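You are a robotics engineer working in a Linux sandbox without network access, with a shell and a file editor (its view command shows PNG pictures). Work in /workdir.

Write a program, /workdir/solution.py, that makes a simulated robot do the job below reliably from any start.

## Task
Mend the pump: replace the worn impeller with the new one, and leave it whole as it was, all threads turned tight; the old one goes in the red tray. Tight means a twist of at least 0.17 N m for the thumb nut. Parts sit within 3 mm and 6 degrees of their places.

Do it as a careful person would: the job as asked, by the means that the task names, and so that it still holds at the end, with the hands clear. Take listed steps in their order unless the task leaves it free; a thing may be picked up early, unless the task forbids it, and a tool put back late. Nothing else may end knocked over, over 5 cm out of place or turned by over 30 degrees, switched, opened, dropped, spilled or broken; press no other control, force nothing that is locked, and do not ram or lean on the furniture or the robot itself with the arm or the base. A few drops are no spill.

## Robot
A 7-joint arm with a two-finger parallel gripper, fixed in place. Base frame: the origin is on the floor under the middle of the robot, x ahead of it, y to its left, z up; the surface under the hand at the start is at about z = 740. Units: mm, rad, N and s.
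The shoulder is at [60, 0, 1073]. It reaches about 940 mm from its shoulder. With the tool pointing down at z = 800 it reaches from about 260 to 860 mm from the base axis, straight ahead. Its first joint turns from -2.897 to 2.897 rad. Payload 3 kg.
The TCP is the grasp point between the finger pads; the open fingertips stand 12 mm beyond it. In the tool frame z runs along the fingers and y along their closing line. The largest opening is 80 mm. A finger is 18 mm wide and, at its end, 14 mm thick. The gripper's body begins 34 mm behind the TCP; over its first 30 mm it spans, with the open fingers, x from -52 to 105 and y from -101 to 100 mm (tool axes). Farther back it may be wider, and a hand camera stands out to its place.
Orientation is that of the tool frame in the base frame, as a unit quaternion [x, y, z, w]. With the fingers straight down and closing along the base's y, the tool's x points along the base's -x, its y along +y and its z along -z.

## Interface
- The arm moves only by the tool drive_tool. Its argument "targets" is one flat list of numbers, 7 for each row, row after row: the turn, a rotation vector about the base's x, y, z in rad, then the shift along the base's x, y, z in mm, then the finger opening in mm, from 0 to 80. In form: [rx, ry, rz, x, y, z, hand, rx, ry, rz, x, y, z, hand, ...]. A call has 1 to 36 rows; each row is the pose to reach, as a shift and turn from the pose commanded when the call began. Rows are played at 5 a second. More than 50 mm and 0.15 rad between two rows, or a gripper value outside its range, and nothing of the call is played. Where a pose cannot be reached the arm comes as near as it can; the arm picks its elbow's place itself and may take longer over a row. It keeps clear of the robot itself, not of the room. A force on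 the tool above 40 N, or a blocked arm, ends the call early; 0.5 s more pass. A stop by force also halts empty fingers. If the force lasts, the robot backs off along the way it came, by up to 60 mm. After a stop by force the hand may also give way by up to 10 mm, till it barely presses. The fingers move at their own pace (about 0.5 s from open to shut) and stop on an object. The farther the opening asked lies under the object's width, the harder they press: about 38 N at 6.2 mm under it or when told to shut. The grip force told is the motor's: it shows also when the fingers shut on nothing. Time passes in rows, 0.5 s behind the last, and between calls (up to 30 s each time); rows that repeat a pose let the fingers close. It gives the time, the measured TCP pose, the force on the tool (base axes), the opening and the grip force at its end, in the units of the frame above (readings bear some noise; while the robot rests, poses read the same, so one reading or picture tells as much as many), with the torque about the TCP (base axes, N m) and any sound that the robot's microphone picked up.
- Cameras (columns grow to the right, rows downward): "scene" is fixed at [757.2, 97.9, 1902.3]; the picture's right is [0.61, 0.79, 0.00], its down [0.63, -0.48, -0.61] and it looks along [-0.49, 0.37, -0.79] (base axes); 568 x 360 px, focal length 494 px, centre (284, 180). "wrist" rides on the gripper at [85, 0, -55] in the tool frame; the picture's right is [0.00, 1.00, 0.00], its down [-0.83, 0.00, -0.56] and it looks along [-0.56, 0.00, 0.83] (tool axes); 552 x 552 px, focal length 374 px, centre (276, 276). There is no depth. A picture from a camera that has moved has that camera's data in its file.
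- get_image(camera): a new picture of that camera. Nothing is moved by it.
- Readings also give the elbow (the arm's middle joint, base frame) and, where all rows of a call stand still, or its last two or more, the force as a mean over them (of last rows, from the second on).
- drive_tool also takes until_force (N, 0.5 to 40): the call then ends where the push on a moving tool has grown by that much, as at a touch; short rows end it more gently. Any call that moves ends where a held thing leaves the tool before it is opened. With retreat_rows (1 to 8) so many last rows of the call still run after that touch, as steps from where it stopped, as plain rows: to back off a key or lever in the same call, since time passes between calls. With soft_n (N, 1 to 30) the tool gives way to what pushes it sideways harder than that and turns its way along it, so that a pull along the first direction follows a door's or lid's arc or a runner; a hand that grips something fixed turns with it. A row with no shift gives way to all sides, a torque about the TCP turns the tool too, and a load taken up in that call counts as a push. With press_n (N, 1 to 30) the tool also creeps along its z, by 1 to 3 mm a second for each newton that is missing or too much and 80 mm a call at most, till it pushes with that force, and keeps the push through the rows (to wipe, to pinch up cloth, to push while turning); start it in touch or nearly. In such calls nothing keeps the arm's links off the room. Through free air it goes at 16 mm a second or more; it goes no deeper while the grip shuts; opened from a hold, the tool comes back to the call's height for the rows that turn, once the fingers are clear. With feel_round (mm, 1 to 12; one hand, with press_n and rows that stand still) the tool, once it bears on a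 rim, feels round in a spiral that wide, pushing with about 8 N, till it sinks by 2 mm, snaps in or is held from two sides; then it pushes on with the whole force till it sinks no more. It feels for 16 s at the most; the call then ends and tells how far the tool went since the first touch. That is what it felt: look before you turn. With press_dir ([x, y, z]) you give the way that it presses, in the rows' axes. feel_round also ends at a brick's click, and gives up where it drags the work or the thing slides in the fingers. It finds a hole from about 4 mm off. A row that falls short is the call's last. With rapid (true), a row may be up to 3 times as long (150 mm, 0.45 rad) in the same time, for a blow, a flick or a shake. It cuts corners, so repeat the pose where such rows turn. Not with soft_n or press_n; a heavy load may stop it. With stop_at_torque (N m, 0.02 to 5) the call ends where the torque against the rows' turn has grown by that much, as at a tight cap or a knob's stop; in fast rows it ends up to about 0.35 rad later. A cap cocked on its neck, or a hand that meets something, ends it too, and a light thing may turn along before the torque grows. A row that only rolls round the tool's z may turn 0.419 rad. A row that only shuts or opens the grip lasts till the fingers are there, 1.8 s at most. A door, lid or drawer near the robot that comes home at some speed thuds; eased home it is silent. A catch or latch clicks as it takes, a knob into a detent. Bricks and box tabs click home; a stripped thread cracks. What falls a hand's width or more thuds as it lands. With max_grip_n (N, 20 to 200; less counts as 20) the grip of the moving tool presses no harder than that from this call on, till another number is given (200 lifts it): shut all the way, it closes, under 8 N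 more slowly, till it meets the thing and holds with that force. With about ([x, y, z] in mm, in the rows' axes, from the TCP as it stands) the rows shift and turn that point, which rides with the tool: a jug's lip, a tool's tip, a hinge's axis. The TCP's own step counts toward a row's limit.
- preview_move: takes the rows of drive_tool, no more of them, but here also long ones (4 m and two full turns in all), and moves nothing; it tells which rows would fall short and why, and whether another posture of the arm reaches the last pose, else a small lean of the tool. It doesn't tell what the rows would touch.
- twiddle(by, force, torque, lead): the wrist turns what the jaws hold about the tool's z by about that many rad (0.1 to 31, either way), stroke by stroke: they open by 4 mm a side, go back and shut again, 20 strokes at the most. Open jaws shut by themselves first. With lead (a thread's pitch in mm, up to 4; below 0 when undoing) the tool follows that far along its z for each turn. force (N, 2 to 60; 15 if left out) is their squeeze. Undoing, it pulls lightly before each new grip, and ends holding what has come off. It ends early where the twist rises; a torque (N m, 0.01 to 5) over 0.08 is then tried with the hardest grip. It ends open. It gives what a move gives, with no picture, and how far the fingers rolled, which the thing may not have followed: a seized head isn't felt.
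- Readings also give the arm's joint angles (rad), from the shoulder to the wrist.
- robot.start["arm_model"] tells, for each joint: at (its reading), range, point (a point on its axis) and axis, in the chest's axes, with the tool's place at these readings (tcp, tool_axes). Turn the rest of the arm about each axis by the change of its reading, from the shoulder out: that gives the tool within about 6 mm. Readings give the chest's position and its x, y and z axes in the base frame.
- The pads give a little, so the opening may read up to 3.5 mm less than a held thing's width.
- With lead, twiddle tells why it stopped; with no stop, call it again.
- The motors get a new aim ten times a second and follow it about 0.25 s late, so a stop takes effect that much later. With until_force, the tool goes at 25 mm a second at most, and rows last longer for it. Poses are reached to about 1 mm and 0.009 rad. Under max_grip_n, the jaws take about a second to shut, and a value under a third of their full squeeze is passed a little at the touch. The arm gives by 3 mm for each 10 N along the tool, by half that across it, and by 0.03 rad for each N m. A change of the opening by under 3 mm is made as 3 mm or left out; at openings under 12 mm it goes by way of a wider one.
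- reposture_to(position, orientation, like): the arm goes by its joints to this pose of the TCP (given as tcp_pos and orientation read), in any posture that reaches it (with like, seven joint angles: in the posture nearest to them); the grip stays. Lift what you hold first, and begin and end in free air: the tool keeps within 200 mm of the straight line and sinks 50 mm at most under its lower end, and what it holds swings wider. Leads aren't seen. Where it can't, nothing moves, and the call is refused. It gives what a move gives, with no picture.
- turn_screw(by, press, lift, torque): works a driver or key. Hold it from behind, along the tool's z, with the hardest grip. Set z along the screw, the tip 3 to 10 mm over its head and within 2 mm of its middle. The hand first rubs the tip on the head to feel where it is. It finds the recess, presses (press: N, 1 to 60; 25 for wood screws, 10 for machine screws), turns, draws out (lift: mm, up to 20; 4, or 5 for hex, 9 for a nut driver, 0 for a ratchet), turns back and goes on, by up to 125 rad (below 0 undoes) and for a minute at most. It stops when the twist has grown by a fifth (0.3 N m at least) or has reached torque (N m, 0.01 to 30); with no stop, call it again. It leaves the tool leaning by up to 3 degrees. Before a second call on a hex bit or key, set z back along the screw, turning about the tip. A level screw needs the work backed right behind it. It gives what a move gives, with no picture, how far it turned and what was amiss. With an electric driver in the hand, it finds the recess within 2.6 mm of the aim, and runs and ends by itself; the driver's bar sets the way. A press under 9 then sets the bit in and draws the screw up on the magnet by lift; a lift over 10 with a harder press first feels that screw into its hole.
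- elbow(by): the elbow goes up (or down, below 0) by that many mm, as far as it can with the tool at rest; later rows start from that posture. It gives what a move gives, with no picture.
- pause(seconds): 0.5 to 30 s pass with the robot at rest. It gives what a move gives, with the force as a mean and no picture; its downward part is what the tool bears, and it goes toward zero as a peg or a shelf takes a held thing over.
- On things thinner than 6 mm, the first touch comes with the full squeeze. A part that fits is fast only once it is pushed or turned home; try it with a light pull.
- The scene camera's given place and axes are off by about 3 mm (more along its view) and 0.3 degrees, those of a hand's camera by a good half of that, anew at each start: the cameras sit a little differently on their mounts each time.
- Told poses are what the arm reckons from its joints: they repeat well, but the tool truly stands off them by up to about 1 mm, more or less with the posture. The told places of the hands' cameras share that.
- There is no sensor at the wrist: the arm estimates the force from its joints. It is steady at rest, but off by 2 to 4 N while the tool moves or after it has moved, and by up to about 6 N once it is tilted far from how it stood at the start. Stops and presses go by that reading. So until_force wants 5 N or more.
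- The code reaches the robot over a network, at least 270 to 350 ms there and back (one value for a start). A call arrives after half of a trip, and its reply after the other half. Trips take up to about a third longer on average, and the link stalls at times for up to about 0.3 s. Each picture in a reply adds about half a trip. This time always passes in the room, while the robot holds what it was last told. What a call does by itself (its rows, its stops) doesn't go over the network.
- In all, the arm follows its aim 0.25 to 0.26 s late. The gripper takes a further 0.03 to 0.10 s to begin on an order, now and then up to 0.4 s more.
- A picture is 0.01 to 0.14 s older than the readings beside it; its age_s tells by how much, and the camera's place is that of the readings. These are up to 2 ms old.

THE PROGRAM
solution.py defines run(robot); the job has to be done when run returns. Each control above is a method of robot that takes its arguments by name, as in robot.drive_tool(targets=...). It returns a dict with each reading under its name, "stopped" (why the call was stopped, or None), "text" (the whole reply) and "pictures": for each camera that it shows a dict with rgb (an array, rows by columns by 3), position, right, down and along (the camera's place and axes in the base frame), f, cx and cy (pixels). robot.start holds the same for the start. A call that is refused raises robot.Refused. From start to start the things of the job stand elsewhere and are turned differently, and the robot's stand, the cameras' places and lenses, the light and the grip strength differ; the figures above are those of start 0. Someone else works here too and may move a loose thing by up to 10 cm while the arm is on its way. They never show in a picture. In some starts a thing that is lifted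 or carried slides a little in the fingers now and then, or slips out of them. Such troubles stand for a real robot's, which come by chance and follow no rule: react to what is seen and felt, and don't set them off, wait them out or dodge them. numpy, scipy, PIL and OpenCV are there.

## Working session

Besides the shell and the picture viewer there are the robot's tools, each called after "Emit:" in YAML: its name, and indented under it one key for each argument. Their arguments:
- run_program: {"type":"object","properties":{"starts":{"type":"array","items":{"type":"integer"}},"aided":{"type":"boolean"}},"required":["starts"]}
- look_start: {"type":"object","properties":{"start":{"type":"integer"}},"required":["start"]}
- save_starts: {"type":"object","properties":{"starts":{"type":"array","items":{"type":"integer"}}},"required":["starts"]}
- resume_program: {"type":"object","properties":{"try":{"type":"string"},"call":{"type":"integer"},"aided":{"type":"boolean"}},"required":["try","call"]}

Start 0 reads:
time_s: 0.0
tcp_pos: [-186.3, 365.9, 1118.6]
orientation: [-0.001, 1.0, 0.0, 0.0]
ft_force: [0.0, 0.0, 0.0]
torque: [0.02, 0.0, 0.01]
width: 79.9
finger_force: 0.0
joint angles: [1.007, -0.689, 0.958, 2.29, 0.565, 1.337, 1.689]
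elbow: [-85.0, -103.0, 1347.0]
chest position: [0.1, -0.1, 1073.1]
chest axes: [[1.0, 0.0, 0.0], [0.0, 1.0, 0.0], [0.0, 0.0, 1.0]]
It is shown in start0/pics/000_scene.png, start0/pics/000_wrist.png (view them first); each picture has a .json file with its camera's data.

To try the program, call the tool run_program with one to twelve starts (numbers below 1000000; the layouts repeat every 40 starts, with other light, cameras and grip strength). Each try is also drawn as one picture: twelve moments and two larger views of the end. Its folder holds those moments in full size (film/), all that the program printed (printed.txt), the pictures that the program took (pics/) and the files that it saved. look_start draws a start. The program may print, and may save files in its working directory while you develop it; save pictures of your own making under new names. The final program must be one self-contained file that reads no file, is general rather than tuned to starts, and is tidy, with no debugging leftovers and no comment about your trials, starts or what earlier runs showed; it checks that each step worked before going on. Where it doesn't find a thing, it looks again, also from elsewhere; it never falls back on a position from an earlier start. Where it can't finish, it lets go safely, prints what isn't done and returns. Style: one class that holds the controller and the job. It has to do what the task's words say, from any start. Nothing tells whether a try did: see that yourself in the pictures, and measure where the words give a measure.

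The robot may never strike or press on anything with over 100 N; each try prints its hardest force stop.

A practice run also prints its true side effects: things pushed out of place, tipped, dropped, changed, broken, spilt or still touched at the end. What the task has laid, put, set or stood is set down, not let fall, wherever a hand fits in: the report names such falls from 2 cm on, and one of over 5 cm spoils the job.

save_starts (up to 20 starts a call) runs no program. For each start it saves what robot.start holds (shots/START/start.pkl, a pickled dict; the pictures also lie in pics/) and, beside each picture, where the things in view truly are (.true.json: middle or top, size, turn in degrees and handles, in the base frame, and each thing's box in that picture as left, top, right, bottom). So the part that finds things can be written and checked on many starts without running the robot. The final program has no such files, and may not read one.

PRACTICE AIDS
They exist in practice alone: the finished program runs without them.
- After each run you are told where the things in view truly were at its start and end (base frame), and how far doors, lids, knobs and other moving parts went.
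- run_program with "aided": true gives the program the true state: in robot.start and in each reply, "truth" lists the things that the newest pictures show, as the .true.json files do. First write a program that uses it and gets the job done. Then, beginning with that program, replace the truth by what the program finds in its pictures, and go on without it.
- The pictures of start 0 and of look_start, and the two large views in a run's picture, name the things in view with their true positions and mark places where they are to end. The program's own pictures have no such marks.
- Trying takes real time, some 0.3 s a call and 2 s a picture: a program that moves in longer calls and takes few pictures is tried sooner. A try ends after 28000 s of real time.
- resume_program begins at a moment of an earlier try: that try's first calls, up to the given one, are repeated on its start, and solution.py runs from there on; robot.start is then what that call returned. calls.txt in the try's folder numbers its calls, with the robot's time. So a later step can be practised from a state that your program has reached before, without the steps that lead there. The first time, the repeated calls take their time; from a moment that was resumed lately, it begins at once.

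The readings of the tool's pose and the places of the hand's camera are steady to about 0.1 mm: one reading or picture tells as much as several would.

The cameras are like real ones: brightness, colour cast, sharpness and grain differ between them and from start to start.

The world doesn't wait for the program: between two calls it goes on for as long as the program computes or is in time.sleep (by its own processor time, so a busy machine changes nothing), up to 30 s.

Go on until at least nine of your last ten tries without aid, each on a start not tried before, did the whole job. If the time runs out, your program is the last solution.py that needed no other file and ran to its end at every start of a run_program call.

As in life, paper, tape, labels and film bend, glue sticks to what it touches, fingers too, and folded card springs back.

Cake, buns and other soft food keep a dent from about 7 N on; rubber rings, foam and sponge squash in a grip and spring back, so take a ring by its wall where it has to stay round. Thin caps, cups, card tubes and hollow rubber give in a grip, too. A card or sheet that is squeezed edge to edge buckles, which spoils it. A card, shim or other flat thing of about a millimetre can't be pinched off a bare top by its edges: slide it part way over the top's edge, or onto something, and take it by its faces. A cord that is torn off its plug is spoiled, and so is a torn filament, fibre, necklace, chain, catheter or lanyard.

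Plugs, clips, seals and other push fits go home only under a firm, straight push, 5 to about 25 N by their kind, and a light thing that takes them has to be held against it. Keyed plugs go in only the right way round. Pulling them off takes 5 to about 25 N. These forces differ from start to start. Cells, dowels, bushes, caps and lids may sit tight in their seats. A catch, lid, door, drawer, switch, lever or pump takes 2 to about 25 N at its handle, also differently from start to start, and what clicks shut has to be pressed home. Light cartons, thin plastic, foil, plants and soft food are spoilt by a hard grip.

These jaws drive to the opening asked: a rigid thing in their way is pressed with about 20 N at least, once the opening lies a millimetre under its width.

```bash
cd /workdir; ls -laR . | head -50; cat start0/pics/*.json; nproc; free -g; python3 -V
```

```text
.:
total 16
drwxr-xr-x  4 agent agent 4096 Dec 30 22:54 .
drwxr-xr-x 22 root  root  4096 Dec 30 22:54 ..
drwxr-xr-x  2 agent agent 4096 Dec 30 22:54 pics
drwxr-xr-x  3 agent agent 4096 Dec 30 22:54 start0

./pics:
total 8
drwxr-xr-x 2 agent agent 4096 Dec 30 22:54 .
drwxr-xr-x 4 agent agent 4096 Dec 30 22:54 ..

./start0:
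total 12
drwxr-xr-x 3 agent agent 4096 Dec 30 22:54 .
drwxr-xr-x 4 agent agent 4096 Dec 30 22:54 ..
drwxr-xr-x 2 agent agent 4096 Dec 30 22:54 pics

./start0/pics:
total 712
drwxr-xr-x 2 agent agent   4096 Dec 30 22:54 .
drwxr-xr-x 3 agent agent   4096 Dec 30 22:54 ..
-rw-r--r-- 1 agent agent    194 Jan  1  1970 000_scene.json
-rw-r--r-- 1 agent agent 301702 Jan  1  1970 000_scene.png
-rw-r--r-- 1 agent agent    193 Jan  1  1970 000_wrist.json
-rw-r--r-- 1 agent agent 407509 Jan  1  1970 000_wrist.png
{"position": [757.2, 97.9, 1902.3], "right": [0.6082, 0.7938, 0.0], "down": [0.6278, -0.4811, -0.6119], "along": [-0.4857, 0.3722, -0.7909], "f": 494.5, "cx": 284.0, "cy": 180.0, "age_s": 0.031}{"position": [-271.0, 365.2, 1173.7], "right": [-0.0023, 1.0, -0.0017], "down": [0.8272, 0.003, 0.562], "along": [0.562, -0.0001, -0.8272], "f": 374.0, "cx": 276.0, "cy": 276.0, "age_s": 0.034}2
               total        used        free      shared  buff/cache   available
Mem:               3           0           3           0           0           3
Swap:              0           0           0
Python 3.13.15
```

View /workdir/start0/pics/000_scene.png

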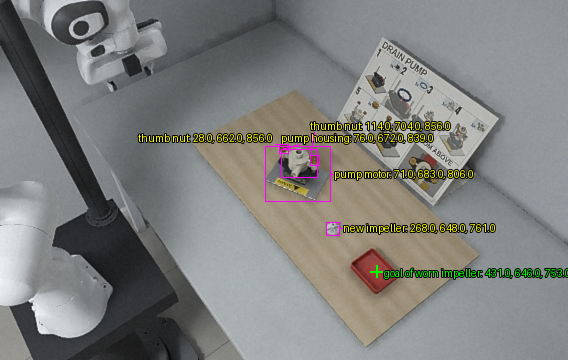

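View /workdir/start0/pics/000_wrist.png

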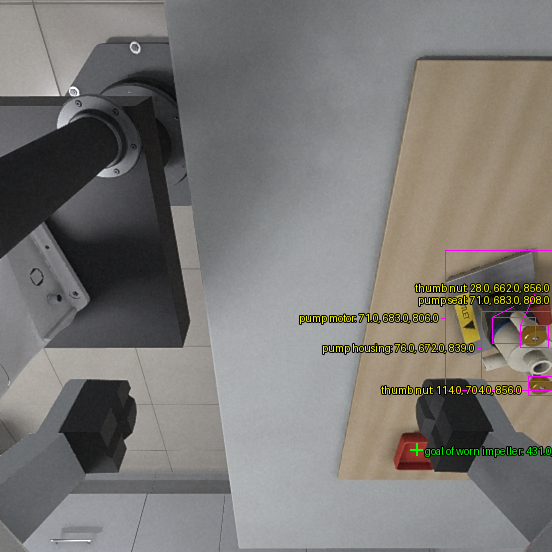

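Emit:
save_starts:
  starts: [0,1,2,3,4,5,6,7,8,9,10,11,12,13,14,15,16,17,18,19]

```text
shots/0: start.pkl, pics/000_scene.true.json, pics/000_wrist.true.json
shots/1: start.pkl, pics/000_scene.true.json, pics/000_wrist.true.json
shots/2: start.pkl, pics/000_scene.true.json, pics/000_wrist.true.json
shots/3: start.pkl, pics/000_scene.true.json, pics/000_wrist.true.json
shots/4: start.pkl, pics/000_scene.true.json, pics/000_wrist.true.json
shots/5: start.pkl, pics/000_scene.true.json, pics/000_wrist.true.json
shots/6: start.pkl, pics/000_scene.true.json, pics/000_wrist.true.json
shots/7: start.pkl, pics/000_scene.true.json, pics/000_wrist.true.json
shots/8: start.pkl, pics/000_scene.true.json, pics/000_wrist.true.json
shots/9: start.pkl, pics/000_scene.true.json, pics/000_wrist.true.json
shots/10: start.pkl, pics/000_scene.true.json, pics/000_wrist.true.json
shots/11: start.pkl, pics/000_scene.true.json, pics/000_wrist.true.json
shots/12: start.pkl, pics/000_scene.true.json, pics/000_wrist.true.json
shots/13: start.pkl, pics/000_scene.true.json, pics/000_wrist.true.json
shots/14: start.pkl, pics/000_scene.true.json, pics/000_wrist.true.json
shots/15: start.pkl, pics/000_scene.true.json, pics/000_wrist.true.json
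shots/16: start.pkl, pics/000_scene.true.json, pics/000_wrist.true.json
shots/17: start.pkl, pics/000_scene.true.json, pics/000_wrist.true.json
shots/18: start.pkl, pics/000_scene.true.json, pics/000_wrist.true.json
shots/19: start.pkl, pics/000_scene.true.json, pics/000_wrist.true.json
```

Emit:
look_start:
  start: 1

```text
time_s: 0.0
tcp_pos: [-78.9, 374.5, 1056.0]
orientation: [0.0, 1.0, 0.0, -0.001]
ft_force: [0.0, 0.0, 0.0]
torque: [-0.01, 0.0, -0.01]
width: 79.9
finger_force: 0.1
joint angles: [1.679, -0.449, 0.234, 2.559, 0.12, 1.023, 1.827]
elbow: [47.9, -66.0, 1393.0]
chest position: [0.1, 0.1, 1072.9]
chest axes: [[1.0, 0.0, 0.0], [0.0, 1.0, 0.0], [0.0, 0.0, 1.0]]
pictures: runs/002_start1/pics/000_scene.png, runs/002_start1/pics/000_wrist.png
```

Emit:
save_starts:
  starts: [20,21,22,23,24,25,26,27,28,29,30,31,32,33,34,35,36,37,38,39]

```text
shots/20: start.pkl, pics/000_scene.true.json, pics/000_wrist.true.json
shots/21: start.pkl, pics/000_scene.true.json, pics/000_wrist.true.json
shots/22: start.pkl, pics/000_scene.true.json, pics/000_wrist.true.json
shots/23: start.pkl, pics/000_scene.true.json, pics/000_wrist.true.json
shots/24: start.pkl, pics/000_scene.true.json, pics/000_wrist.true.json
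shots/25: start.pkl, pics/000_scene.true.json, pics/000_wrist.true.json
shots/26: start.pkl, pics/000_scene.true.json, pics/000_wrist.true.json
shots/27: start.pkl, pics/000_scene.true.json, pics/000_wrist.true.json
shots/28: start.pkl, pics/000_scene.true.json, pics/000_wrist.true.json
shots/29: start.pkl, pics/000_scene.true.json, pics/000_wrist.true.json
shots/30: start.pkl, pics/000_scene.true.json, pics/000_wrist.true.json
shots/31: start.pkl, pics/000_scene.true.json, pics/000_wrist.true.json
shots/32: start.pkl, pics/000_scene.true.json, pics/000_wrist.true.json
shots/33: start.pkl, pics/000_scene.true.json, pics/000_wrist.true.json
shots/34: start.pkl, pics/000_scene.true.json, pics/000_wrist.true.json
shots/35: start.pkl, pics/000_scene.true.json, pics/000_wrist.true.json
shots/36: start.pkl, pics/000_scene.true.json, pics/000_wrist.true.json
shots/37: start.pkl, pics/000_scene.true.json, pics/000_wrist.true.json
shots/38: start.pkl, pics/000_scene.true.json, pics/000_wrist.true.json
shots/39: start.pkl, pics/000_scene.true.json, pics/000_wrist.true.json
```

```bash
cd /workdir; ls -R shots/0; cat shots/0/pics/*.true.json; python3 -c "
import pickle
d=pickle.load(open('shots/0/start.pkl','rb'))
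for k,v in d.items():
    if k!='pictures': print(k,v)
    else:
        for c,p in v.items(): print(c,{a:(b if a!='rgb' else b.shape) for a,b in p.items()})
"; pip list 2>/dev/null
```

```text
shots/0:
pics
start.pkl

shots/0/pics:
000_scene.json
000_scene.png
000_scene.true.json
000_wrist.json
000_wrist.png
000_wrist.true.json
{"time_s": 0.0, "things": [{"name": "pump motor", "centre": [71.0, 683.0, 806.0], "size": [160.0, 110.0, 114.0], "yaw": 26.0, "tilt": 0, "foot_top_z": [749.0, 863.0], "box": [265, 146, 330, 201]}, {"name": "pump seal", "centre": [71.0, 683.0, 808.0], "size": [56.0, 56.0, 6.0], "yaw": 26.0, "tilt": 0, "foot_top_z": [805.0, 811.0]}, {"name": "new impeller", "centre": [268.0, 648.0, 761.0], "size": [36.0, 36.0, 25.0], "yaw": -20.0, "tilt": 0, "foot_top_z": [749.0, 774.0], "box": [326, 222, 339, 235]}, {"name": "pump housing", "centre": [76.0, 672.0, 839.0], "size": [112.0, 80.0, 56.0], "yaw": 26.0, "tilt": 0, "foot_top_z": [811.0, 867.0], "box": [281, 149, 317, 177]}, {"name": "thumb nut", "centre": [28.0, 662.0, 856.0], "size": [25.0, 25.0, 14.0], "yaw": 26.0, "tilt": 0, "foot_top_z": [849.0, 863.0], "box": [279, 144, 288, 153]}, {"name": "thumb nut", "centre": [114.0, 704.0, 856.0], "size": [25.0, 25.0, 14.0], "yaw": 26.0, "tilt": 0, "foot_top_z": [849.0, 863.0], "box": [310, 155, 319, 165]}, {"name": "red tray", "top": [431.0, 646.0, 753.0], "size": [90.0, 70.0], "yaw": -90.0}]}{"time_s": 0.0, "things": [{"name": "pump motor", "centre": [71.0, 683.0, 806.0], "size": [160.0, 110.0, 114.0], "yaw": 26.0, "tilt": 0, "foot_top_z": [749.0, 863.0], "box": [445, 250, 552, 390]}, {"name": "pump seal", "centre": [71.0, 683.0, 808.0], "size": [56.0, 56.0, 6.0], "yaw": 26.0, "tilt": 0, "foot_top_z": [805.0, 811.0], "box": [492, 317, 535, 343]}, {"name": "new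 impeller", "centre": [268.0, 648.0, 761.0], "size": [36.0, 36.0, 25.0], "yaw": -20.0, "tilt": 0, "foot_top_z": [749.0, 774.0]}, {"name": "pump housing", "centre": [76.0, 672.0, 839.0], "size": [112.0, 80.0, 56.0], "yaw": 26.0, "tilt": 0, "foot_top_z": [811.0, 867.0], "box": [481, 311, 552, 381]}, {"name": "thumb nut", "centre": [28.0, 662.0, 856.0], "size": [25.0, 25.0, 14.0], "yaw": 26.0, "tilt": 0, "foot_top_z": [849.0, 863.0], "box": [520, 325, 548, 347]}, {"name": "thumb nut", "centre": [114.0, 704.0, 856.0], "size": [25.0, 25.0, 14.0], "yaw": 26.0, "tilt": 0, "foot_top_z": [849.0, 863.0], "box": [528, 376, 552, 395]}, {"name": "red tray", "top": [431.0, 646.0, 753.0], "size": [90.0, 70.0], "yaw": -90.0}]}stopped None
text time_s: 0.0
tcp_pos: [-186.3, 365.9, 1118.6]
orientation: [-0.001, 1.0, 0.0, 0.0]
ft_force: [0.0, 0.0, 0.0]
torque: [0.02, 0.0, 0.01]
width: 79.9
finger_force: 0.0
joint angles: [1.007, -0.689, 0.958, 2.29, 0.565, 1.337, 1.689]
elbow: [-85.0, -103.0, 1347.0]
chest position: [0.1, -0.1, 1073.1]
chest axes: [[1.0, 0.0, 0.0], [0.0, 1.0, 0.0], [0.0, 0.0, 1.0]]
time_s 0.0
tcp_pos [-186.3, 365.9, 1118.6]
orientation [-0.001, 1.0, 0.0, 0.0]
ft_force [0.0, 0.0, 0.0]
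torque [0.02, 0.0, 0.01]
width 79.9
finger_force 0.0
joint angles [1.007, -0.689, 0.958, 2.29, 0.565, 1.337, 1.689]
elbow [-85.0, -103.0, 1347.0]
chest position [0.1, -0.1, 1073.1]
chest axes [[1.0, 0.0, 0.0], [0.0, 1.0, 0.0], [0.0, 0.0, 1.0]]
scene {'position': array([ 757.2,   97.9, 1902.3]), 'right': array([0.6082, 0.7938, 0.    ]), 'down': array([ 0.6278, -0.4811, -0.6119]), 'along': array([-0.4857,  0.3722, -0.7909]), 'f': 494.5, 'cx': 284.0, 'cy': 180.0, 'age_s': 0.031, 'rgb': (360, 568, 3)}
wrist {'position': array([-271. ,  365.2, 1173.7]), 'right': array([-0.0023,  1.    , -0.0017]), 'down': array([0.8272, 0.003 , 0.562 ]), 'along': array([ 5.620e-01, -1.000e-04, -8.272e-01]), 'f': 374.0, 'cx': 276.0, 'cy': 276.0, 'age_s': 0.034, 'rgb': (552, 552, 3)}
arm_model {'at': [1.00636, -0.6901, 0.95749, 2.2897, 0.56479, 1.33727, 1.68948], 'range': [[-2.86234, 2.86234], [-1.72788, 1.72788], [-2.86234, 2.86234], [0.10472, 3.03687], [-2.86234, 2.86234], [-0.57596, 3.12414], [-3.64774, 2.07694]], 'point': [[60.0, 0.0, 0.0], [60.0, 0.0, 0.0], [-47.6, -170.0, 243.7], [-85.0, -102.9, 273.9], [-175.7, 278.6, 252.6], [-175.7, 278.6, 252.6], [-186.3, 365.9, 145.5]], 'axis': [[0.0, 0.0, 1.0], [-0.8449, 0.5349, 0.0], [-0.3406, -0.5379, 0.7712], [-0.8236, -0.225, -0.5206], [-0.117, 0.9656, -0.2322], [-0.9927, -0.1203, 0.0], [0.0001, -0.0008, -1.0]], 'slides': [False, False, False, False, False, False, False], 'tcp': [-186.3, 365.8, 45.5], 'tool_axes': [[-1.0, -0.0018, -0.0001], [-0.0018, 1.0, -0.0008], [0.0001, -0.0008, -1.0]]}
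```

```bash
cd /workdir; mkdir -p tmp; python3 -c "
import pickle,numpy as np,cv2
for b in range(4):
    ims=[]
    for s in range(b*10,b*10+10):
        d=pickle.load(open(f'shots/{s}/start.pkl','rb'))
        im=d['pictures']['scene']['rgb'][:,:,::-1].copy()
        im=cv2.resize(im,(568,360))
        cv2.putText(im,str(s),(5,25),0,0.9,(0,255,255),2)
        ims.append(im)
    ims+= [ims[0]*0]*2
    cv2.imwrite(f'tmp/sc{b}.png',np.vstack([np.hstack(ims[i*3:i*3+3]) for i in range(4)]))
"
```

```text
(no output)
```

View /workdir/tmp/sc0.png

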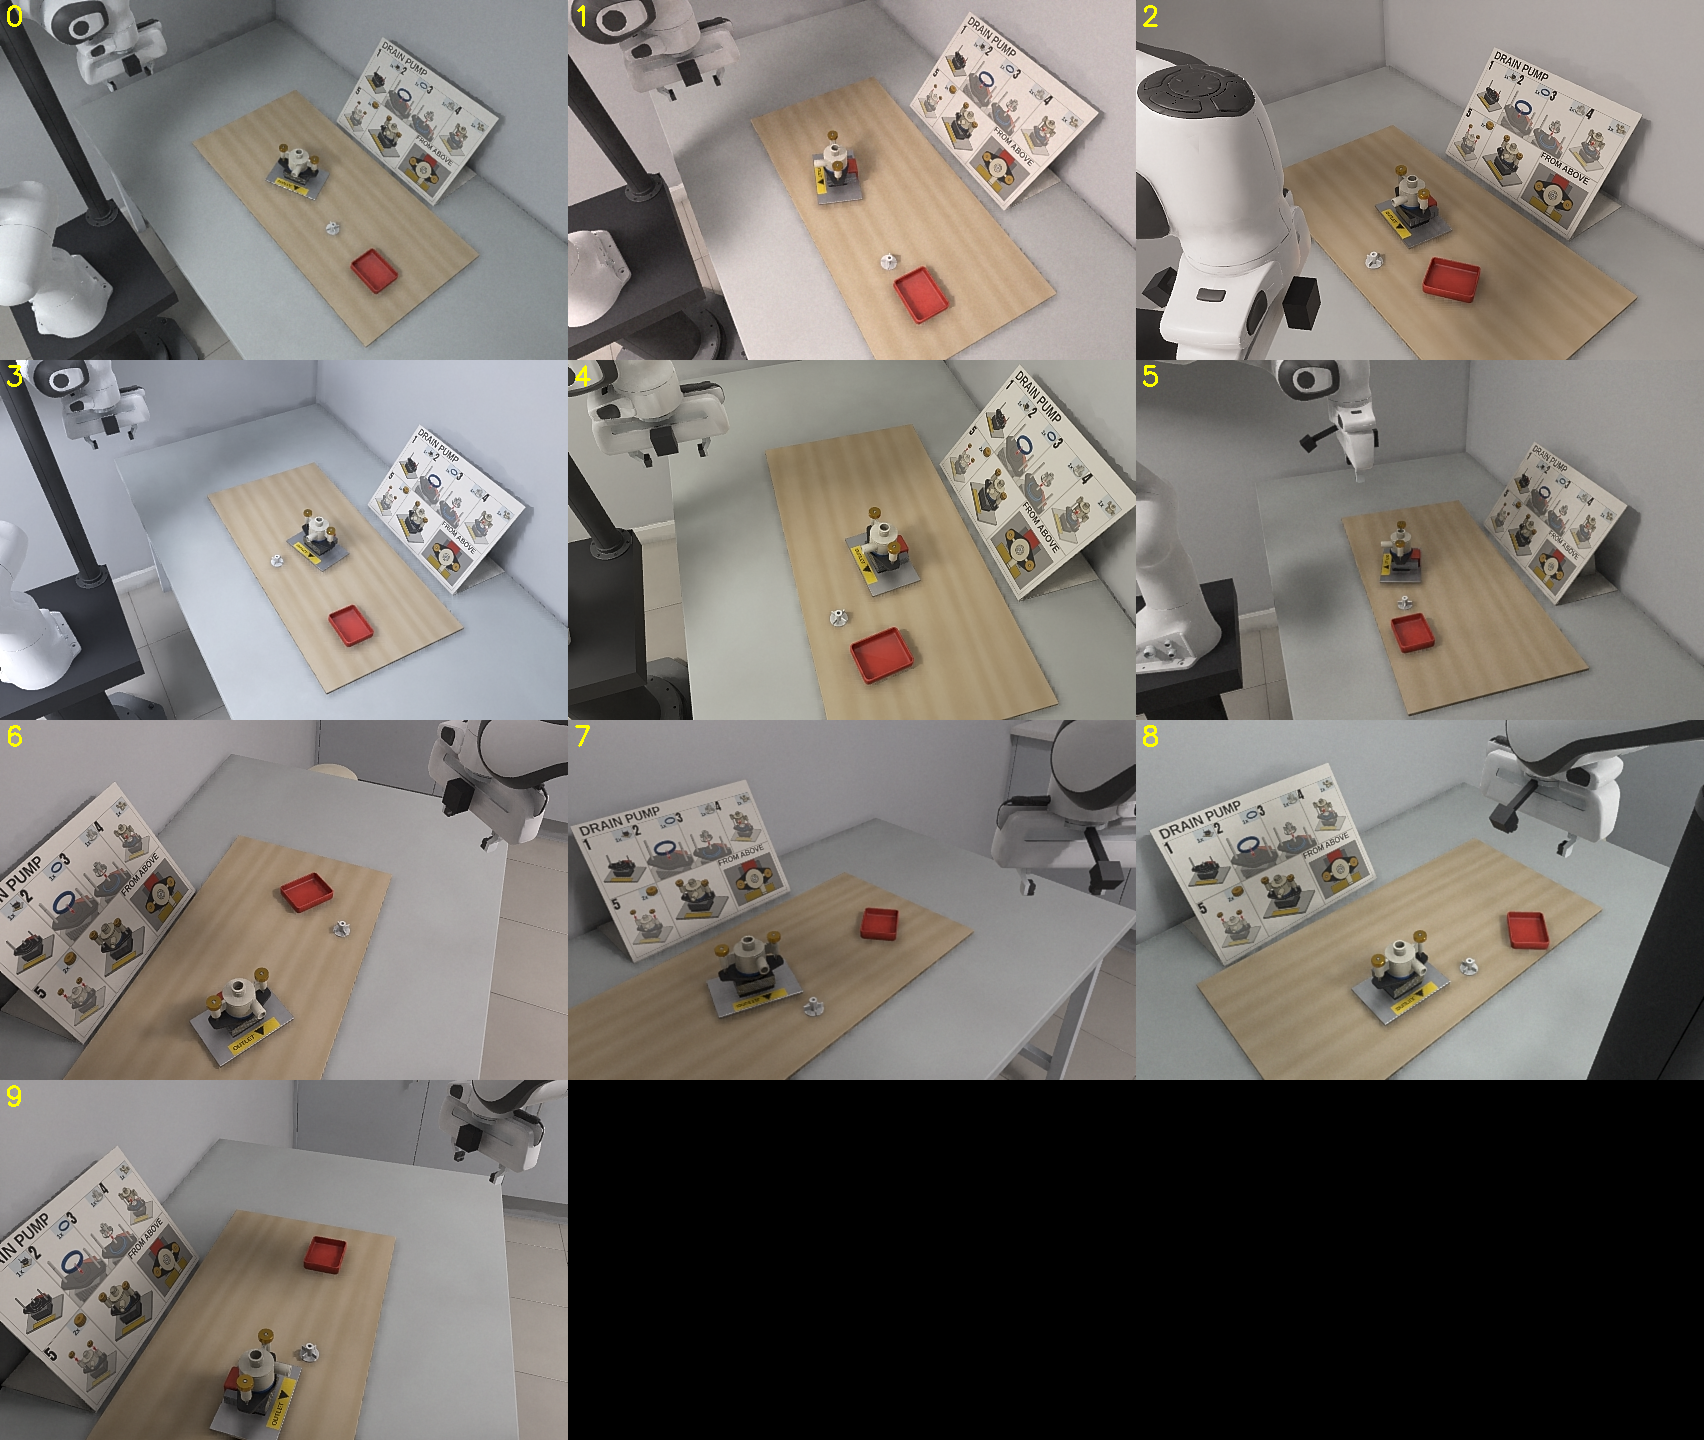

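View /workdir/tmp/sc1.png

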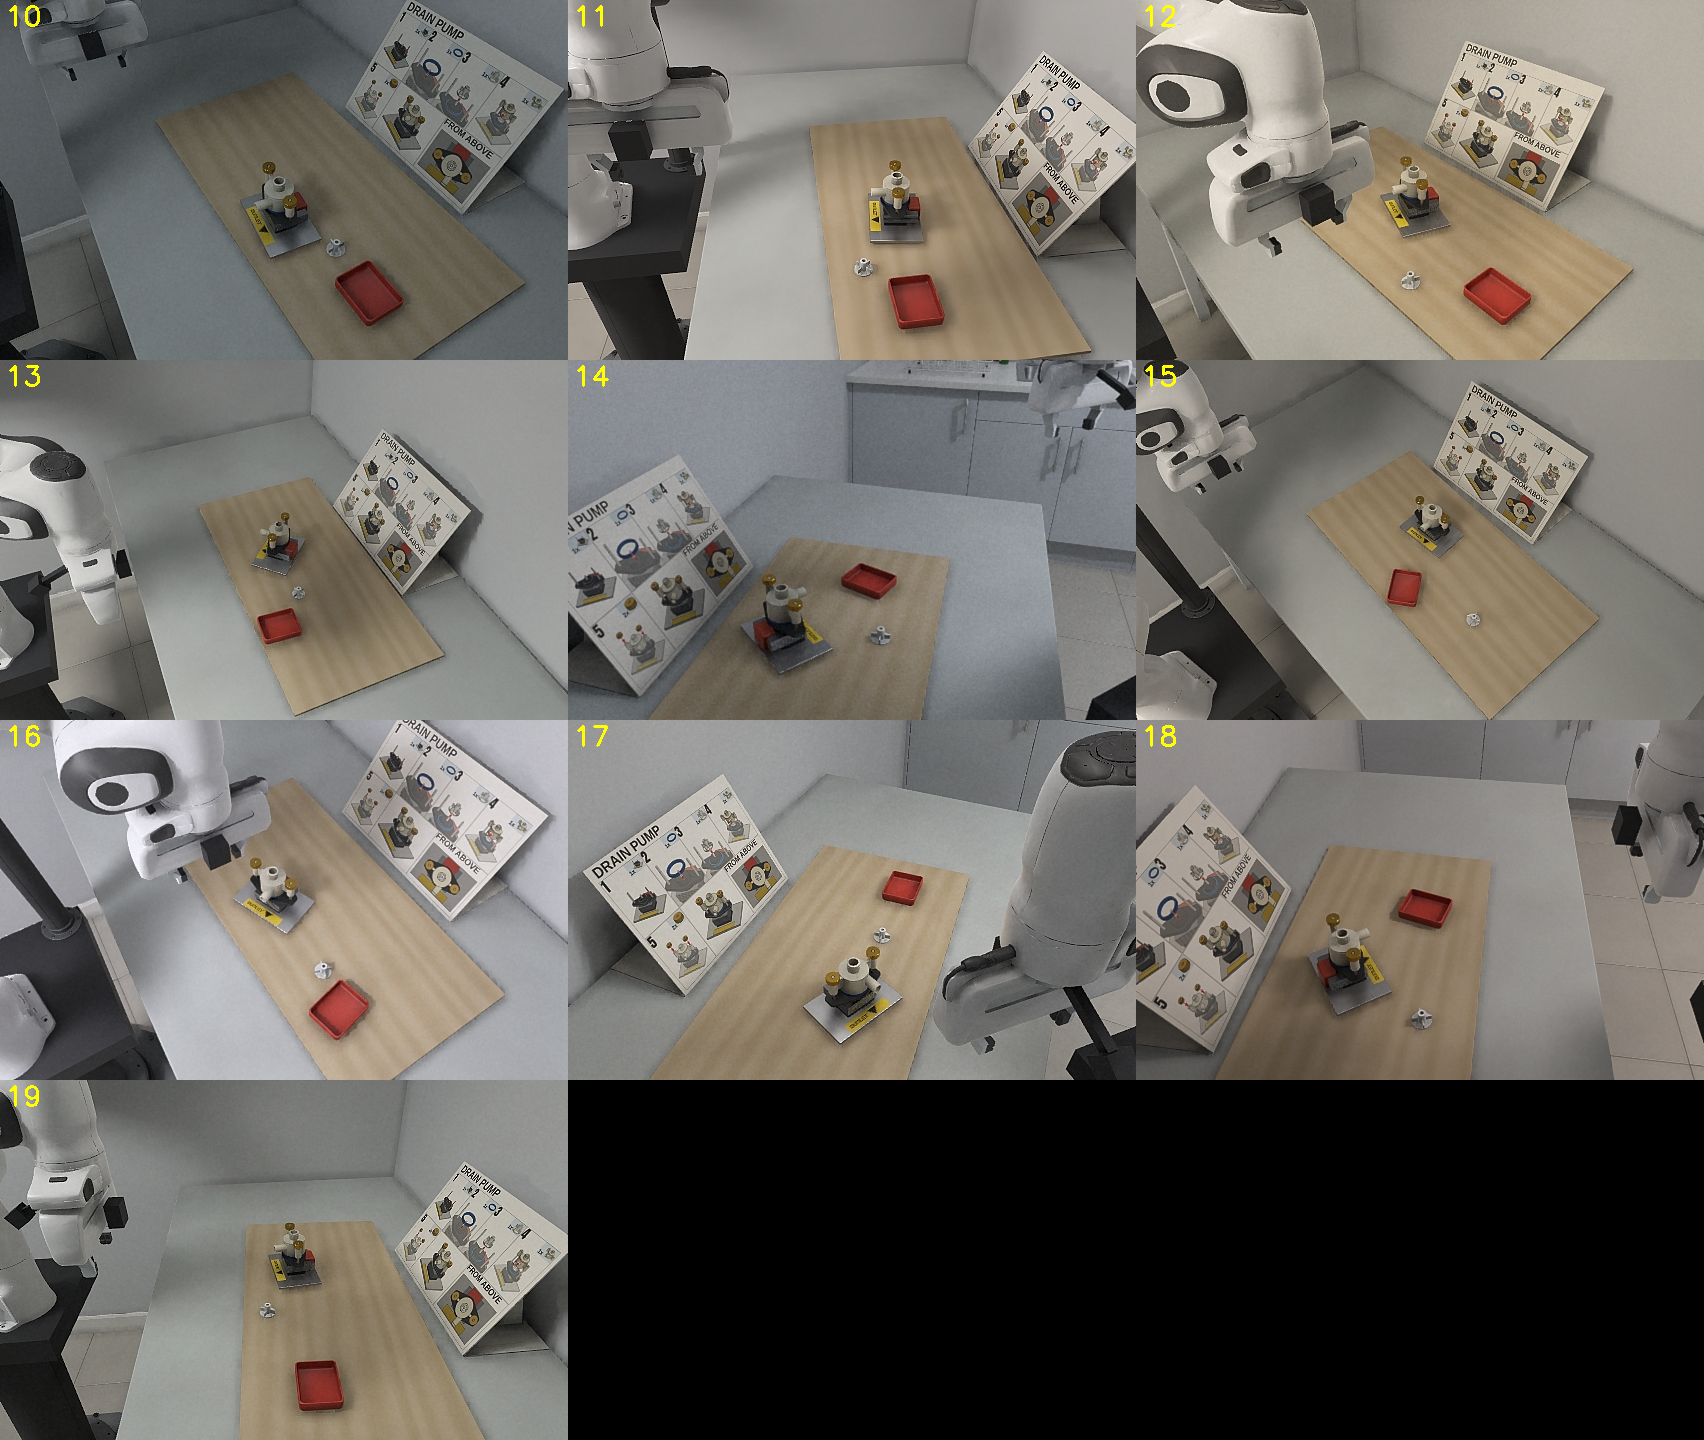

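```bash
cd /workdir; cat > lib.py <<'EOF'
import numpy as np, math, pickle
from scipy.spatial.transform import Rotation as Rot
DOWN = Rot.from_quat([0,1,0,0])
def ori(yaw, pitch=0.0):
    """tool down, camera looking toward azimuth yaw; pitch>0 leans the fingers toward the camera's side"""
    return Rot.from_euler('z', yaw)*Rot.from_euler('y', pitch)*DOWN
class Arm:
    def __init__(s, robot):
        s.r = robot; s.last = robot.start
        s.p = np.array(s.last['tcp_pos'], float); s.R = Rot.from_quat(s.last['orientation']); s.w = 80.0
        s.n = 0
    def sync(s):
        s.p = np.array(s.last['tcp_pos'], float); s.R = Rot.from_quat(s.last['orientation'])
    def go(s, p=None, R=None, w=None, step=40, rstep=0.13, hold=0, **kw):
        p = s.p if p is None else np.array(p, float); R = s.R if R is None else R
        if w is not None: s.w = w
        while True:
            d = p - s.p; rv = (R*s.R.inv()).as_rotvec()
            n = max(1, int(math.ceil(max(np.linalg.norm(d)/step, np.linalg.norm(rv)/rstep))))
            m = min(n, 36-hold)
            rows = [list(rv*(i+1)/n)+list(d*(i+1)/n)+[s.w] for i in range(m)]
            rows += [rows[-1]]*hold
            s.last = s.r.drive_tool(targets=[float(v) for r in rows for v in r], **kw)
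            if s.last['stopped']:
                print('STOPPED', s.last['stopped']); s.sync(); return s.last
            s.p = s.p + d*m/n; s.R = Rot.from_rotvec(rv*m/n)*s.R
            if m == n: return s.last
    def show(s, tag=''):
        l = s.last
        print(tag, 't', l['time_s'], 'p', l['tcp_pos'], 'cmd', np.round(s.p,1), 'q', l['orientation'], 'F', l['ft_force'], 'T', l['torque'], 'w', l['width'], 'gf', l['finger_force'], 'j', l.get('joint_angles', l.get('joint angles')))
    def pic(s, name, cam='wrist'):
        r = s.r.get_image(camera=cam)
        d = dict(r['pictures'][cam]); d['truth'] = r.get('truth'); d['tcp'] = s.last['tcp_pos']; d['quat'] = s.last['orientation']; d['width']=s.last['width']
        pickle.dump(d, open(f'my_{name}.pkl','wb'))
        return d
    def view(s, target, yaw, dist, pitch=0.0):
        R = ori(yaw, pitch)
        cam = np.array(target) - dist*R.apply([-0.56,0,0.83])
        return cam - R.apply([85,0,-55]), R
def truth(reply, name):
    t = reply['truth']
    if isinstance(t, dict): t = t.get('things', t)
    return [x for x in t if x['name']==name]
EOF
cat > e1.py <<'EOF'
def run(robot):
    a = Arm(robot)
    print(robot.start['truth'])
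    m = truth(robot.start,'pump motor')[0]; c = np.array(m['centre']); py = math.radians(m['yaw'])
    imp = np.array(truth(robot.start,'new impeller')[0]['centre'])
    a.go([0,500,1100], ori(math.pi/2)); print(a.last['text']); print(a.last.keys(), a.last['pictures'].keys())
    # sheet
    for i,x in enumerate([60,200]):
        p,R = a.view([x,950,880], math.pi/2, 330, -0.25); a.go(p,R); a.show(); a.pic(f'sheet{i}')
    for i,(yaw,dist,pitch) in enumerate([(py+math.pi/2,230,0),(py+math.pi/2,200,0.55),(py,220,0),(py+math.pi,220,0),(py+math.pi/2,230,-0.4)]):
        p,R = a.view([c[0],c[1],835], yaw, dist, pitch); a.go([p[0],p[1],1000],R); a.go(p,R); a.show(); a.pic(f'pump{i}'); a.go([p[0],p[1],1000],R)
    for i,(yaw,dist,pitch) in enumerate([(math.pi/2,140,0),(math.pi/2,130,0.55),(math.pi/2,150,-0.4)]):
        p,R = a.view(imp, yaw, dist, pitch); a.go([p[0],p[1],950],R); a.go(p,R); a.show(); a.pic(f'imp{i}'); a.go([p[0],p[1],950],R)
    print(a.r.get_image(camera='wrist')['text'])
EOF
cat lib.py e1.py > solution.py
```

```text
(no output)
```

Emit:
run_program:
  starts: [0]
  aided: true

```text
start 0: the program ran to its end; ended at 58 s after 38 calls; force stops 0; side effects: none; picture: runs/004_start0/film.png
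truly, at the start (base frame, mm): pump motor middle [71.0, 683.0, 806.0], turned 26.0 degrees; pump seal middle [71.0, 683.0, 808.0], turned 26.0 degrees; new impeller middle [268.0, 648.0, 761.0], turned -20.0 degrees; pump housing middle [76.0, 672.0, 839.0], turned 26.0 degrees; thumb nut middle [28.0, 662.0, 856.0], turned 26.0 degrees; thumb nut middle [114.0, 704.0, 856.0], turned 26.0 degrees; red tray top [431.0, 646.0, 753.0], turned -90.0 degrees
truly, at the end (base frame, mm): pump motor middle [71.0, 683.0, 806.0], turned 26.0 degrees; pump seal middle [71.0, 683.0, 808.0], turned 26.0 degrees; new impeller middle [268.0, 648.0, 761.0], turned -20.0 degrees; pump housing middle [76.0, 672.0, 839.0], turned 26.0 degrees; thumb nut middle [28.0, 662.0, 856.0], turned 26.0 degrees; thumb nut middle [114.0, 704.0, 856.0], turned 26.0 degrees; red tray top [431.0, 646.0, 753.0], turned -90.0 degrees
ed (forearm on something outside); the commanded pose is now the measured one
STOPPED stopped in row 1: the arm was blocked (forearm on something outside); the commanded pose is now the measured one
 t 31.2 p [-164.8, 364.6, 1109.6] cmd [-164.8  364.6 1109.6] q [0.014, 0.999, -0.017, -0.026] F [-0.9, -1.8, 0.3] T [0.18, -0.09, 0.0] w 79.9 gf 0.1 j [0.867, -0.815, 0.986, 2.323, 0.714, 1.429, 1.553]
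STOPPED stopped in row 1: the arm was blocked (forearm on something outside); the commanded pose is now the measured one
STOPPED stopped in row 1: the arm was blocked; the commanded pose is now the measured one
STOPPED stopped in row 1: the arm was blocked; the commanded pose is now the measured one
 t 37.6 p [-162.3, 364.3, 1107.0] cmd [-162.3  364.3 1107. ] q [0.015, 0.999, -0.018, -0.026] F [0.0, -0.1, 0.4] T [0.0, 0.05, 0.09] w 79.9 gf 0.0 j [0.864, -0.82, 0.988, 2.33, 0.721, 1.429, 1.548]
STOPPED stopped in row 1: the arm was blocked (forearm on something outside); the commanded pose is now the measured one
STOPPED stopped in row 1: the arm was blocked; the commanded pose is now the measured one
STOPPED stopped in row 1: the arm was blocked; the commanded pose is now the measured one
 t 43.9 p [-160.6, 364.5, 1105.8] cmd [-160.6  364.5 1105.8] q [0.019, 0.999, -0.02, -0.028] F [-0.9, 0.5, -0.6] T [-0.04, 0.1, 0.02] w 79.9 gf 0.1 j [0.855, -0.826, 0.99, 2.335, 0.73, 1.435, 1.545]
STOPPED stopped in row 1: the arm was blocked; the commanded pose is now the measured one
STOPPED stopped in row 1: the arm was blocked; the commanded pose is now the measured one
STOPPED stopped in row 1: the arm was blocked (forearm on something outside); the commanded pose is now the measured one
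 t 50.8 p [-153.9, 366.3, 1103.3] cmd [-153.9  366.3 1103.3] q [0.026, 0.999, -0.025, -0.036] F [-0.8, 0.3, 0.1] T [0.09, -0.1, 0.12] w 79.9 gf 0.1 j [0.822, -0.845, 0.993, 2.339, 0.757, 1.456, 1.522]
STOPPED stopped in row 1: the arm was blocked; the commanded pose is now the measured one
STOPPED stopped in row 1: the arm was blocked (forearm on something outside); the commanded pose is now the measured one
STOPPED stopped in row 1: the arm was blocked; the commanded pose is now the measured one
 t 56.1 p [-152.3, 367.4, 1104.3] cmd [-152.3  367.4 1104.3] q [0.028, 0.998, -0.026, -0.039] F [-0.2, -0.9, -1.2] T [0.15, 0.13, 0.01] w 79.9 gf 0.1 j [0.838, -0.817, 0.983, 2.34, 0.742, 1.44, 1.536]
STOPPED stopped in row 1: the arm was blocked; the commanded pose is now the measured one
taken
```

View /workdir/runs/004_start0/film.png

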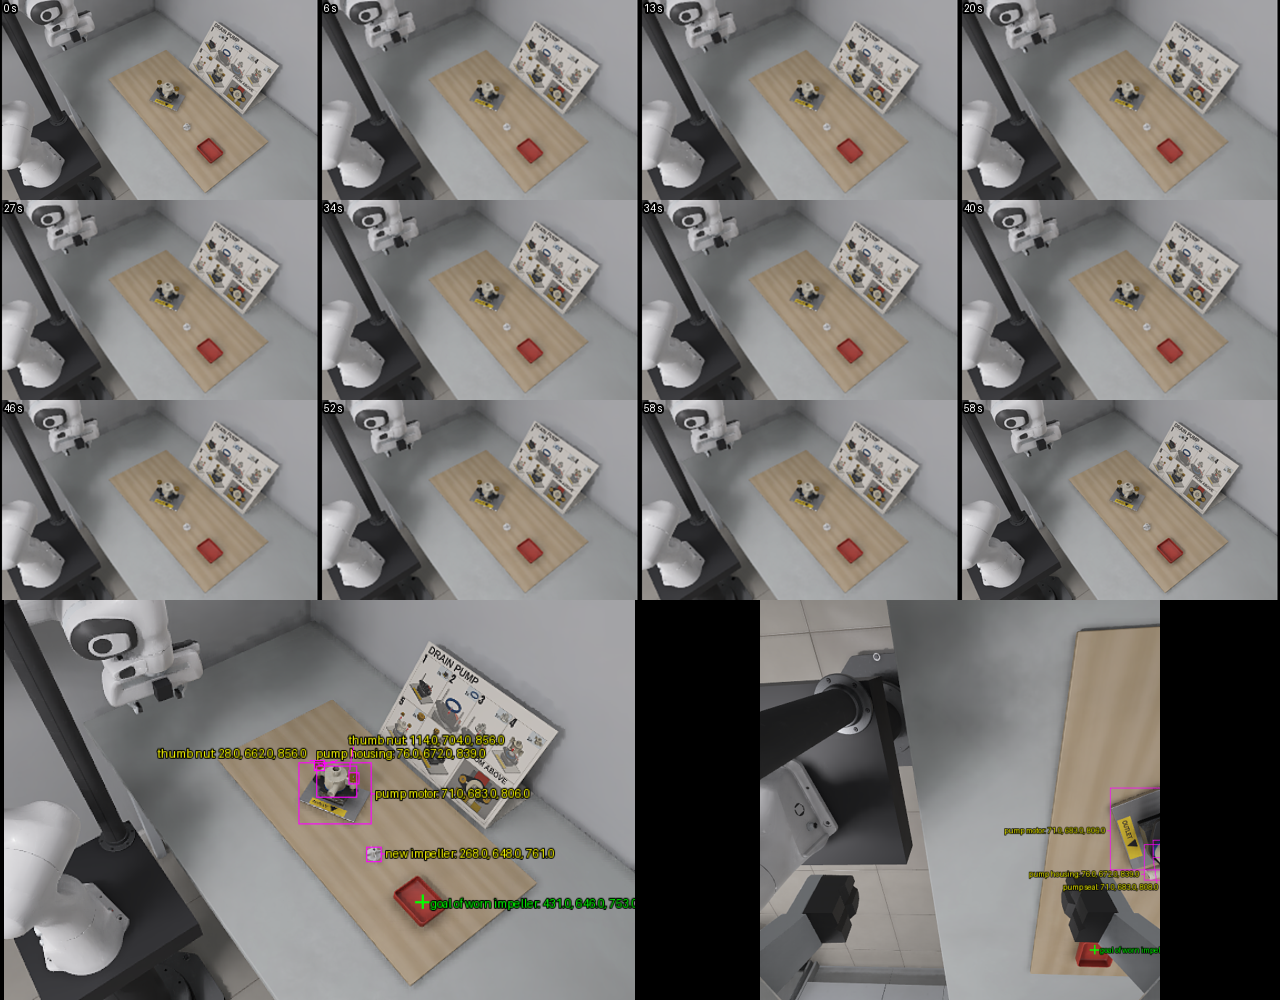

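```bash
cd /workdir/runs/004_start0; ls . film pics; head -c 5000 printed.txt; head -20 calls.txt
```

```text
.:
calls.txt
film
film.png
my_imp0.pkl
my_imp1.pkl
my_imp2.pkl
my_pump0.pkl
my_pump1.pkl
my_pump2.pkl
my_pump3.pkl
my_pump4.pkl
my_sheet0.pkl
my_sheet1.pkl
pics
printed.txt
solution.py

film:
00_0s.png
01_6s.png
02_13s.png
03_20s.png
04_27s.png
05_34s.png
06_34s.png
07_40s.png
08_46s.png
09_52s.png
10_58s.png
11_58s.png

pics:
000_scene.json
000_scene.png
000_wrist.json
000_wrist.png
003_wrist.json
003_wrist.png
006_wrist.json
006_wrist.png
009_wrist.json
009_wrist.png
014_wrist.json
014_wrist.png
019_wrist.json
019_wrist.png
024_wrist.json
024_wrist.png
029_wrist.json
029_wrist.png
034_wrist.json
034_wrist.png
039_wrist.json
039_wrist.png
044_wrist.json
044_wrist.png
047_wrist.json
047_wrist.png
[{'name': 'pump motor', 'centre': [71.0, 683.0, 806.0], 'size': [160.0, 110.0, 114.0], 'yaw': 26.0, 'tilt': 0, 'foot_top_z': [749.0, 863.0]}, {'name': 'pump seal', 'centre': [71.0, 683.0, 808.0], 'size': [56.0, 56.0, 6.0], 'yaw': 26.0, 'tilt': 0, 'foot_top_z': [805.0, 811.0]}, {'name': 'new impeller', 'centre': [268.0, 648.0, 761.0], 'size': [36.0, 36.0, 25.0], 'yaw': -20.0, 'tilt': 0, 'foot_top_z': [749.0, 774.0]}, {'name': 'pump housing', 'centre': [76.0, 672.0, 839.0], 'size': [112.0, 80.0, 56.0], 'yaw': 26.0, 'tilt': 0, 'foot_top_z': [811.0, 867.0]}, {'name': 'thumb nut', 'centre': [28.0, 662.0, 856.0], 'size': [25.0, 25.0, 14.0], 'yaw': 26.0, 'tilt': 0, 'foot_top_z': [849.0, 863.0]}, {'name': 'thumb nut', 'centre': [114.0, 704.0, 856.0], 'size': [25.0, 25.0, 14.0], 'yaw': 26.0, 'tilt': 0, 'foot_top_z': [849.0, 863.0]}, {'name': 'red tray', 'top': [431.0, 646.0, 753.0], 'size': [90.0, 70.0], 'yaw': -90.0}]
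STOPPED stopped in row 1: the arm was blocked; the commanded pose is now the measured one
time_s: 2.0
tcp_pos: [-185.4, 365.4, 1118.2]
orientation: [-0.001, 1.0, -0.001, 0.0]
ft_force: [0.0, -0.2, -0.2]
torque: [0.08, 0.01, -0.12]
width: 79.9
finger_force: 0.1
joint angles: [0.918, -0.777, 1.002, 2.281, 0.644, 1.391, 1.623]
elbow: [-110.1, -108.1, 1330.0]
joints allow a turn about the tool's z of: [0.698, -1.571]
the forearm leant on something, up to 31 N
chest position: [0.2, -0.1, 1073.1]
chest axes: [[1.0, 0.0, -0.0001], [0.0, 1.0, 0.0], [0.0001, 0.0, 1.0]]
stops so far: 1
stopped in row 1: the arm was blocked; the commanded pose is now the measured one
dict_keys(['stopped', 'text', 'time_s', 'tcp_pos', 'orientation', 'ft_force', 'torque', 'width', 'finger_force', 'joint angles', 'elbow', "joints allow a turn about the tool's z of", 'the forearm leant on something, up to 31 N', 'chest position', 'chest axes', 'stops so far', 'stopped in row 1', 'truth', 'pictures']) dict_keys([])
STOPPED stopped in row 1: the arm was blocked (forearm on something outside); the commanded pose is now the measured one
 t 3.9 p [-183.5, 365.3, 1118.4] cmd [-183.5  365.3 1118.4] q [0.001, 1.0, -0.002, -0.001] F [0.1, 0.1, -0.4] T [0.0, 0.15, -0.04] w 79.9 gf 0.0 j [0.915, -0.78, 1.0, 2.285, 0.648, 1.395, 1.618]
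STOPPED stopped in row 1: the arm was blocked (forearm on something outside); the commanded pose is now the measured one
 t 6.4 p [-181.8, 365.4, 1117.8] cmd [-181.8  365.4 1117.8] q [0.001, 1.0, -0.002, -0.001] F [0.3, 0.2, -0.2] T [-0.07, 0.08, 0.02] w 79.9 gf 0.1 j [0.915, -0.78, 0.998, 2.286, 0.646, 1.395, 1.616]
STOPPED stopped in row 1: the arm was blocked (forearm on something outside); the commanded pose is now the measured one
STOPPED stopped in row 1: the arm was blocked (forearm on something outside); the commanded pose is now the measured one
 t 10.8 p [-178.7, 365.4, 1117.5] cmd [-178.7  365.4 1117.5] q [0.004, 1.0, -0.003, -0.003] F [0.9, 0.9, -0.3] T [0.06, 0.18, -0.02] w 79.9 gf 0.0 j [0.911, -0.784, 0.993, 2.292, 0.649, 1.4, 1.613]
STOPPED stopped in row 1: the arm was blocked (forearm on something outside); the commanded pose is now the measured one
STOPPED stopped in row 1: the arm was blocked; the commanded pose is now the measured one
STOPPED stopped in row 1: the arm was blocked (forearm on something outside); the commanded pose is now the measured one
 t 17.3 p [-176.7, 364.9, 1115.8] cmd [-176.7  364.9 1115.8] q [0.004, 1.0, -0.004, -0.005] F [-0.4, -1.2, -0.1] T [0.16, -0.02, -0.04] w 79.9 gf 0.1 j [0.909, -0.789, 0.991, 2.299, 0.66, 1.4, 1.604]
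STOPPED stopped in row 1: the arm was blocked; the commanded pose is now the measured one
STOPPED stopped in row 1: the arm was blocked (forearm on something outside); the commanded pose is now the measured one
STOPPED stopped in row 1: the arm was blocked (forearm on something outside); the commanded pose is now the measured one
 t 23.6 p [-175.8, 364.4, 1114.3] cmd [-175.8  364.4 1114.3] q [0.006, 1.0, -0.006, -0.011] F [-1.1, -0.5, 0.1] T [0.2, -0.11, -0.07] w 79.9 gf 0.1 j [0.902, -0.796, 0.991, 2.306, 0.675, 1.403, 1.593]
STOPPED stopped in row 1: the arm was blocked; the commanded pose is now the measured one
STOPPED stopped in row 1: the arm was blocked (forearm on something outside); the commanded pose is now the measured one
STOPPED stopped in row 1: the arm was blocked (forearm on something outside); the commanded pose is now the measured one
 t 31.2 p [-164.8, 364.6, 1109.6] cmd [-164.8  364.6 1109.6] q [0.014, 0.999, -0.017, -0.026] F [-0.9, -1.8, 0.3] T [0.18, -0.09, 0.0] w 79.9 gf 0.1 j [0.867, -0.815, 0.986, 2.323, 0.714, 1.429, 1.553]
STOPPED stopped in row 1: the arm was blocked (forearm on something outside); the commanded pose is now the measured one
STOPPED stopped in row 1: the arm was blocked; the commanded pose is now the measured one
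STOPPED stopped in row 1: the arm was blocked; the commanded pose is now the measured one
 t 37.6 p [-162.3, 364.3, 1107.0] cmd [-162.3  364.3 1107. ] q [0.015, 0.999, -0.018, -0.026] F [0.0, -1 2.0 s drive_tool
2 3.9 s drive_tool
3 4.2 s get_image
4 6.4 s drive_tool
5 6.7 s get_image
6 8.8 s drive_tool
7 10.8 s drive_tool
8 11.1 s get_image
9 13.2 s drive_tool
10 15.2 s drive_tool
11 17.3 s drive_tool
12 17.6 s get_image
13 19.7 s drive_tool
14 21.6 s drive_tool
15 23.6 s drive_tool
16 23.9 s get_image
17 26.9 s drive_tool
18 29.2 s drive_tool
19 31.2 s drive_tool
20 31.5 s get_image
```

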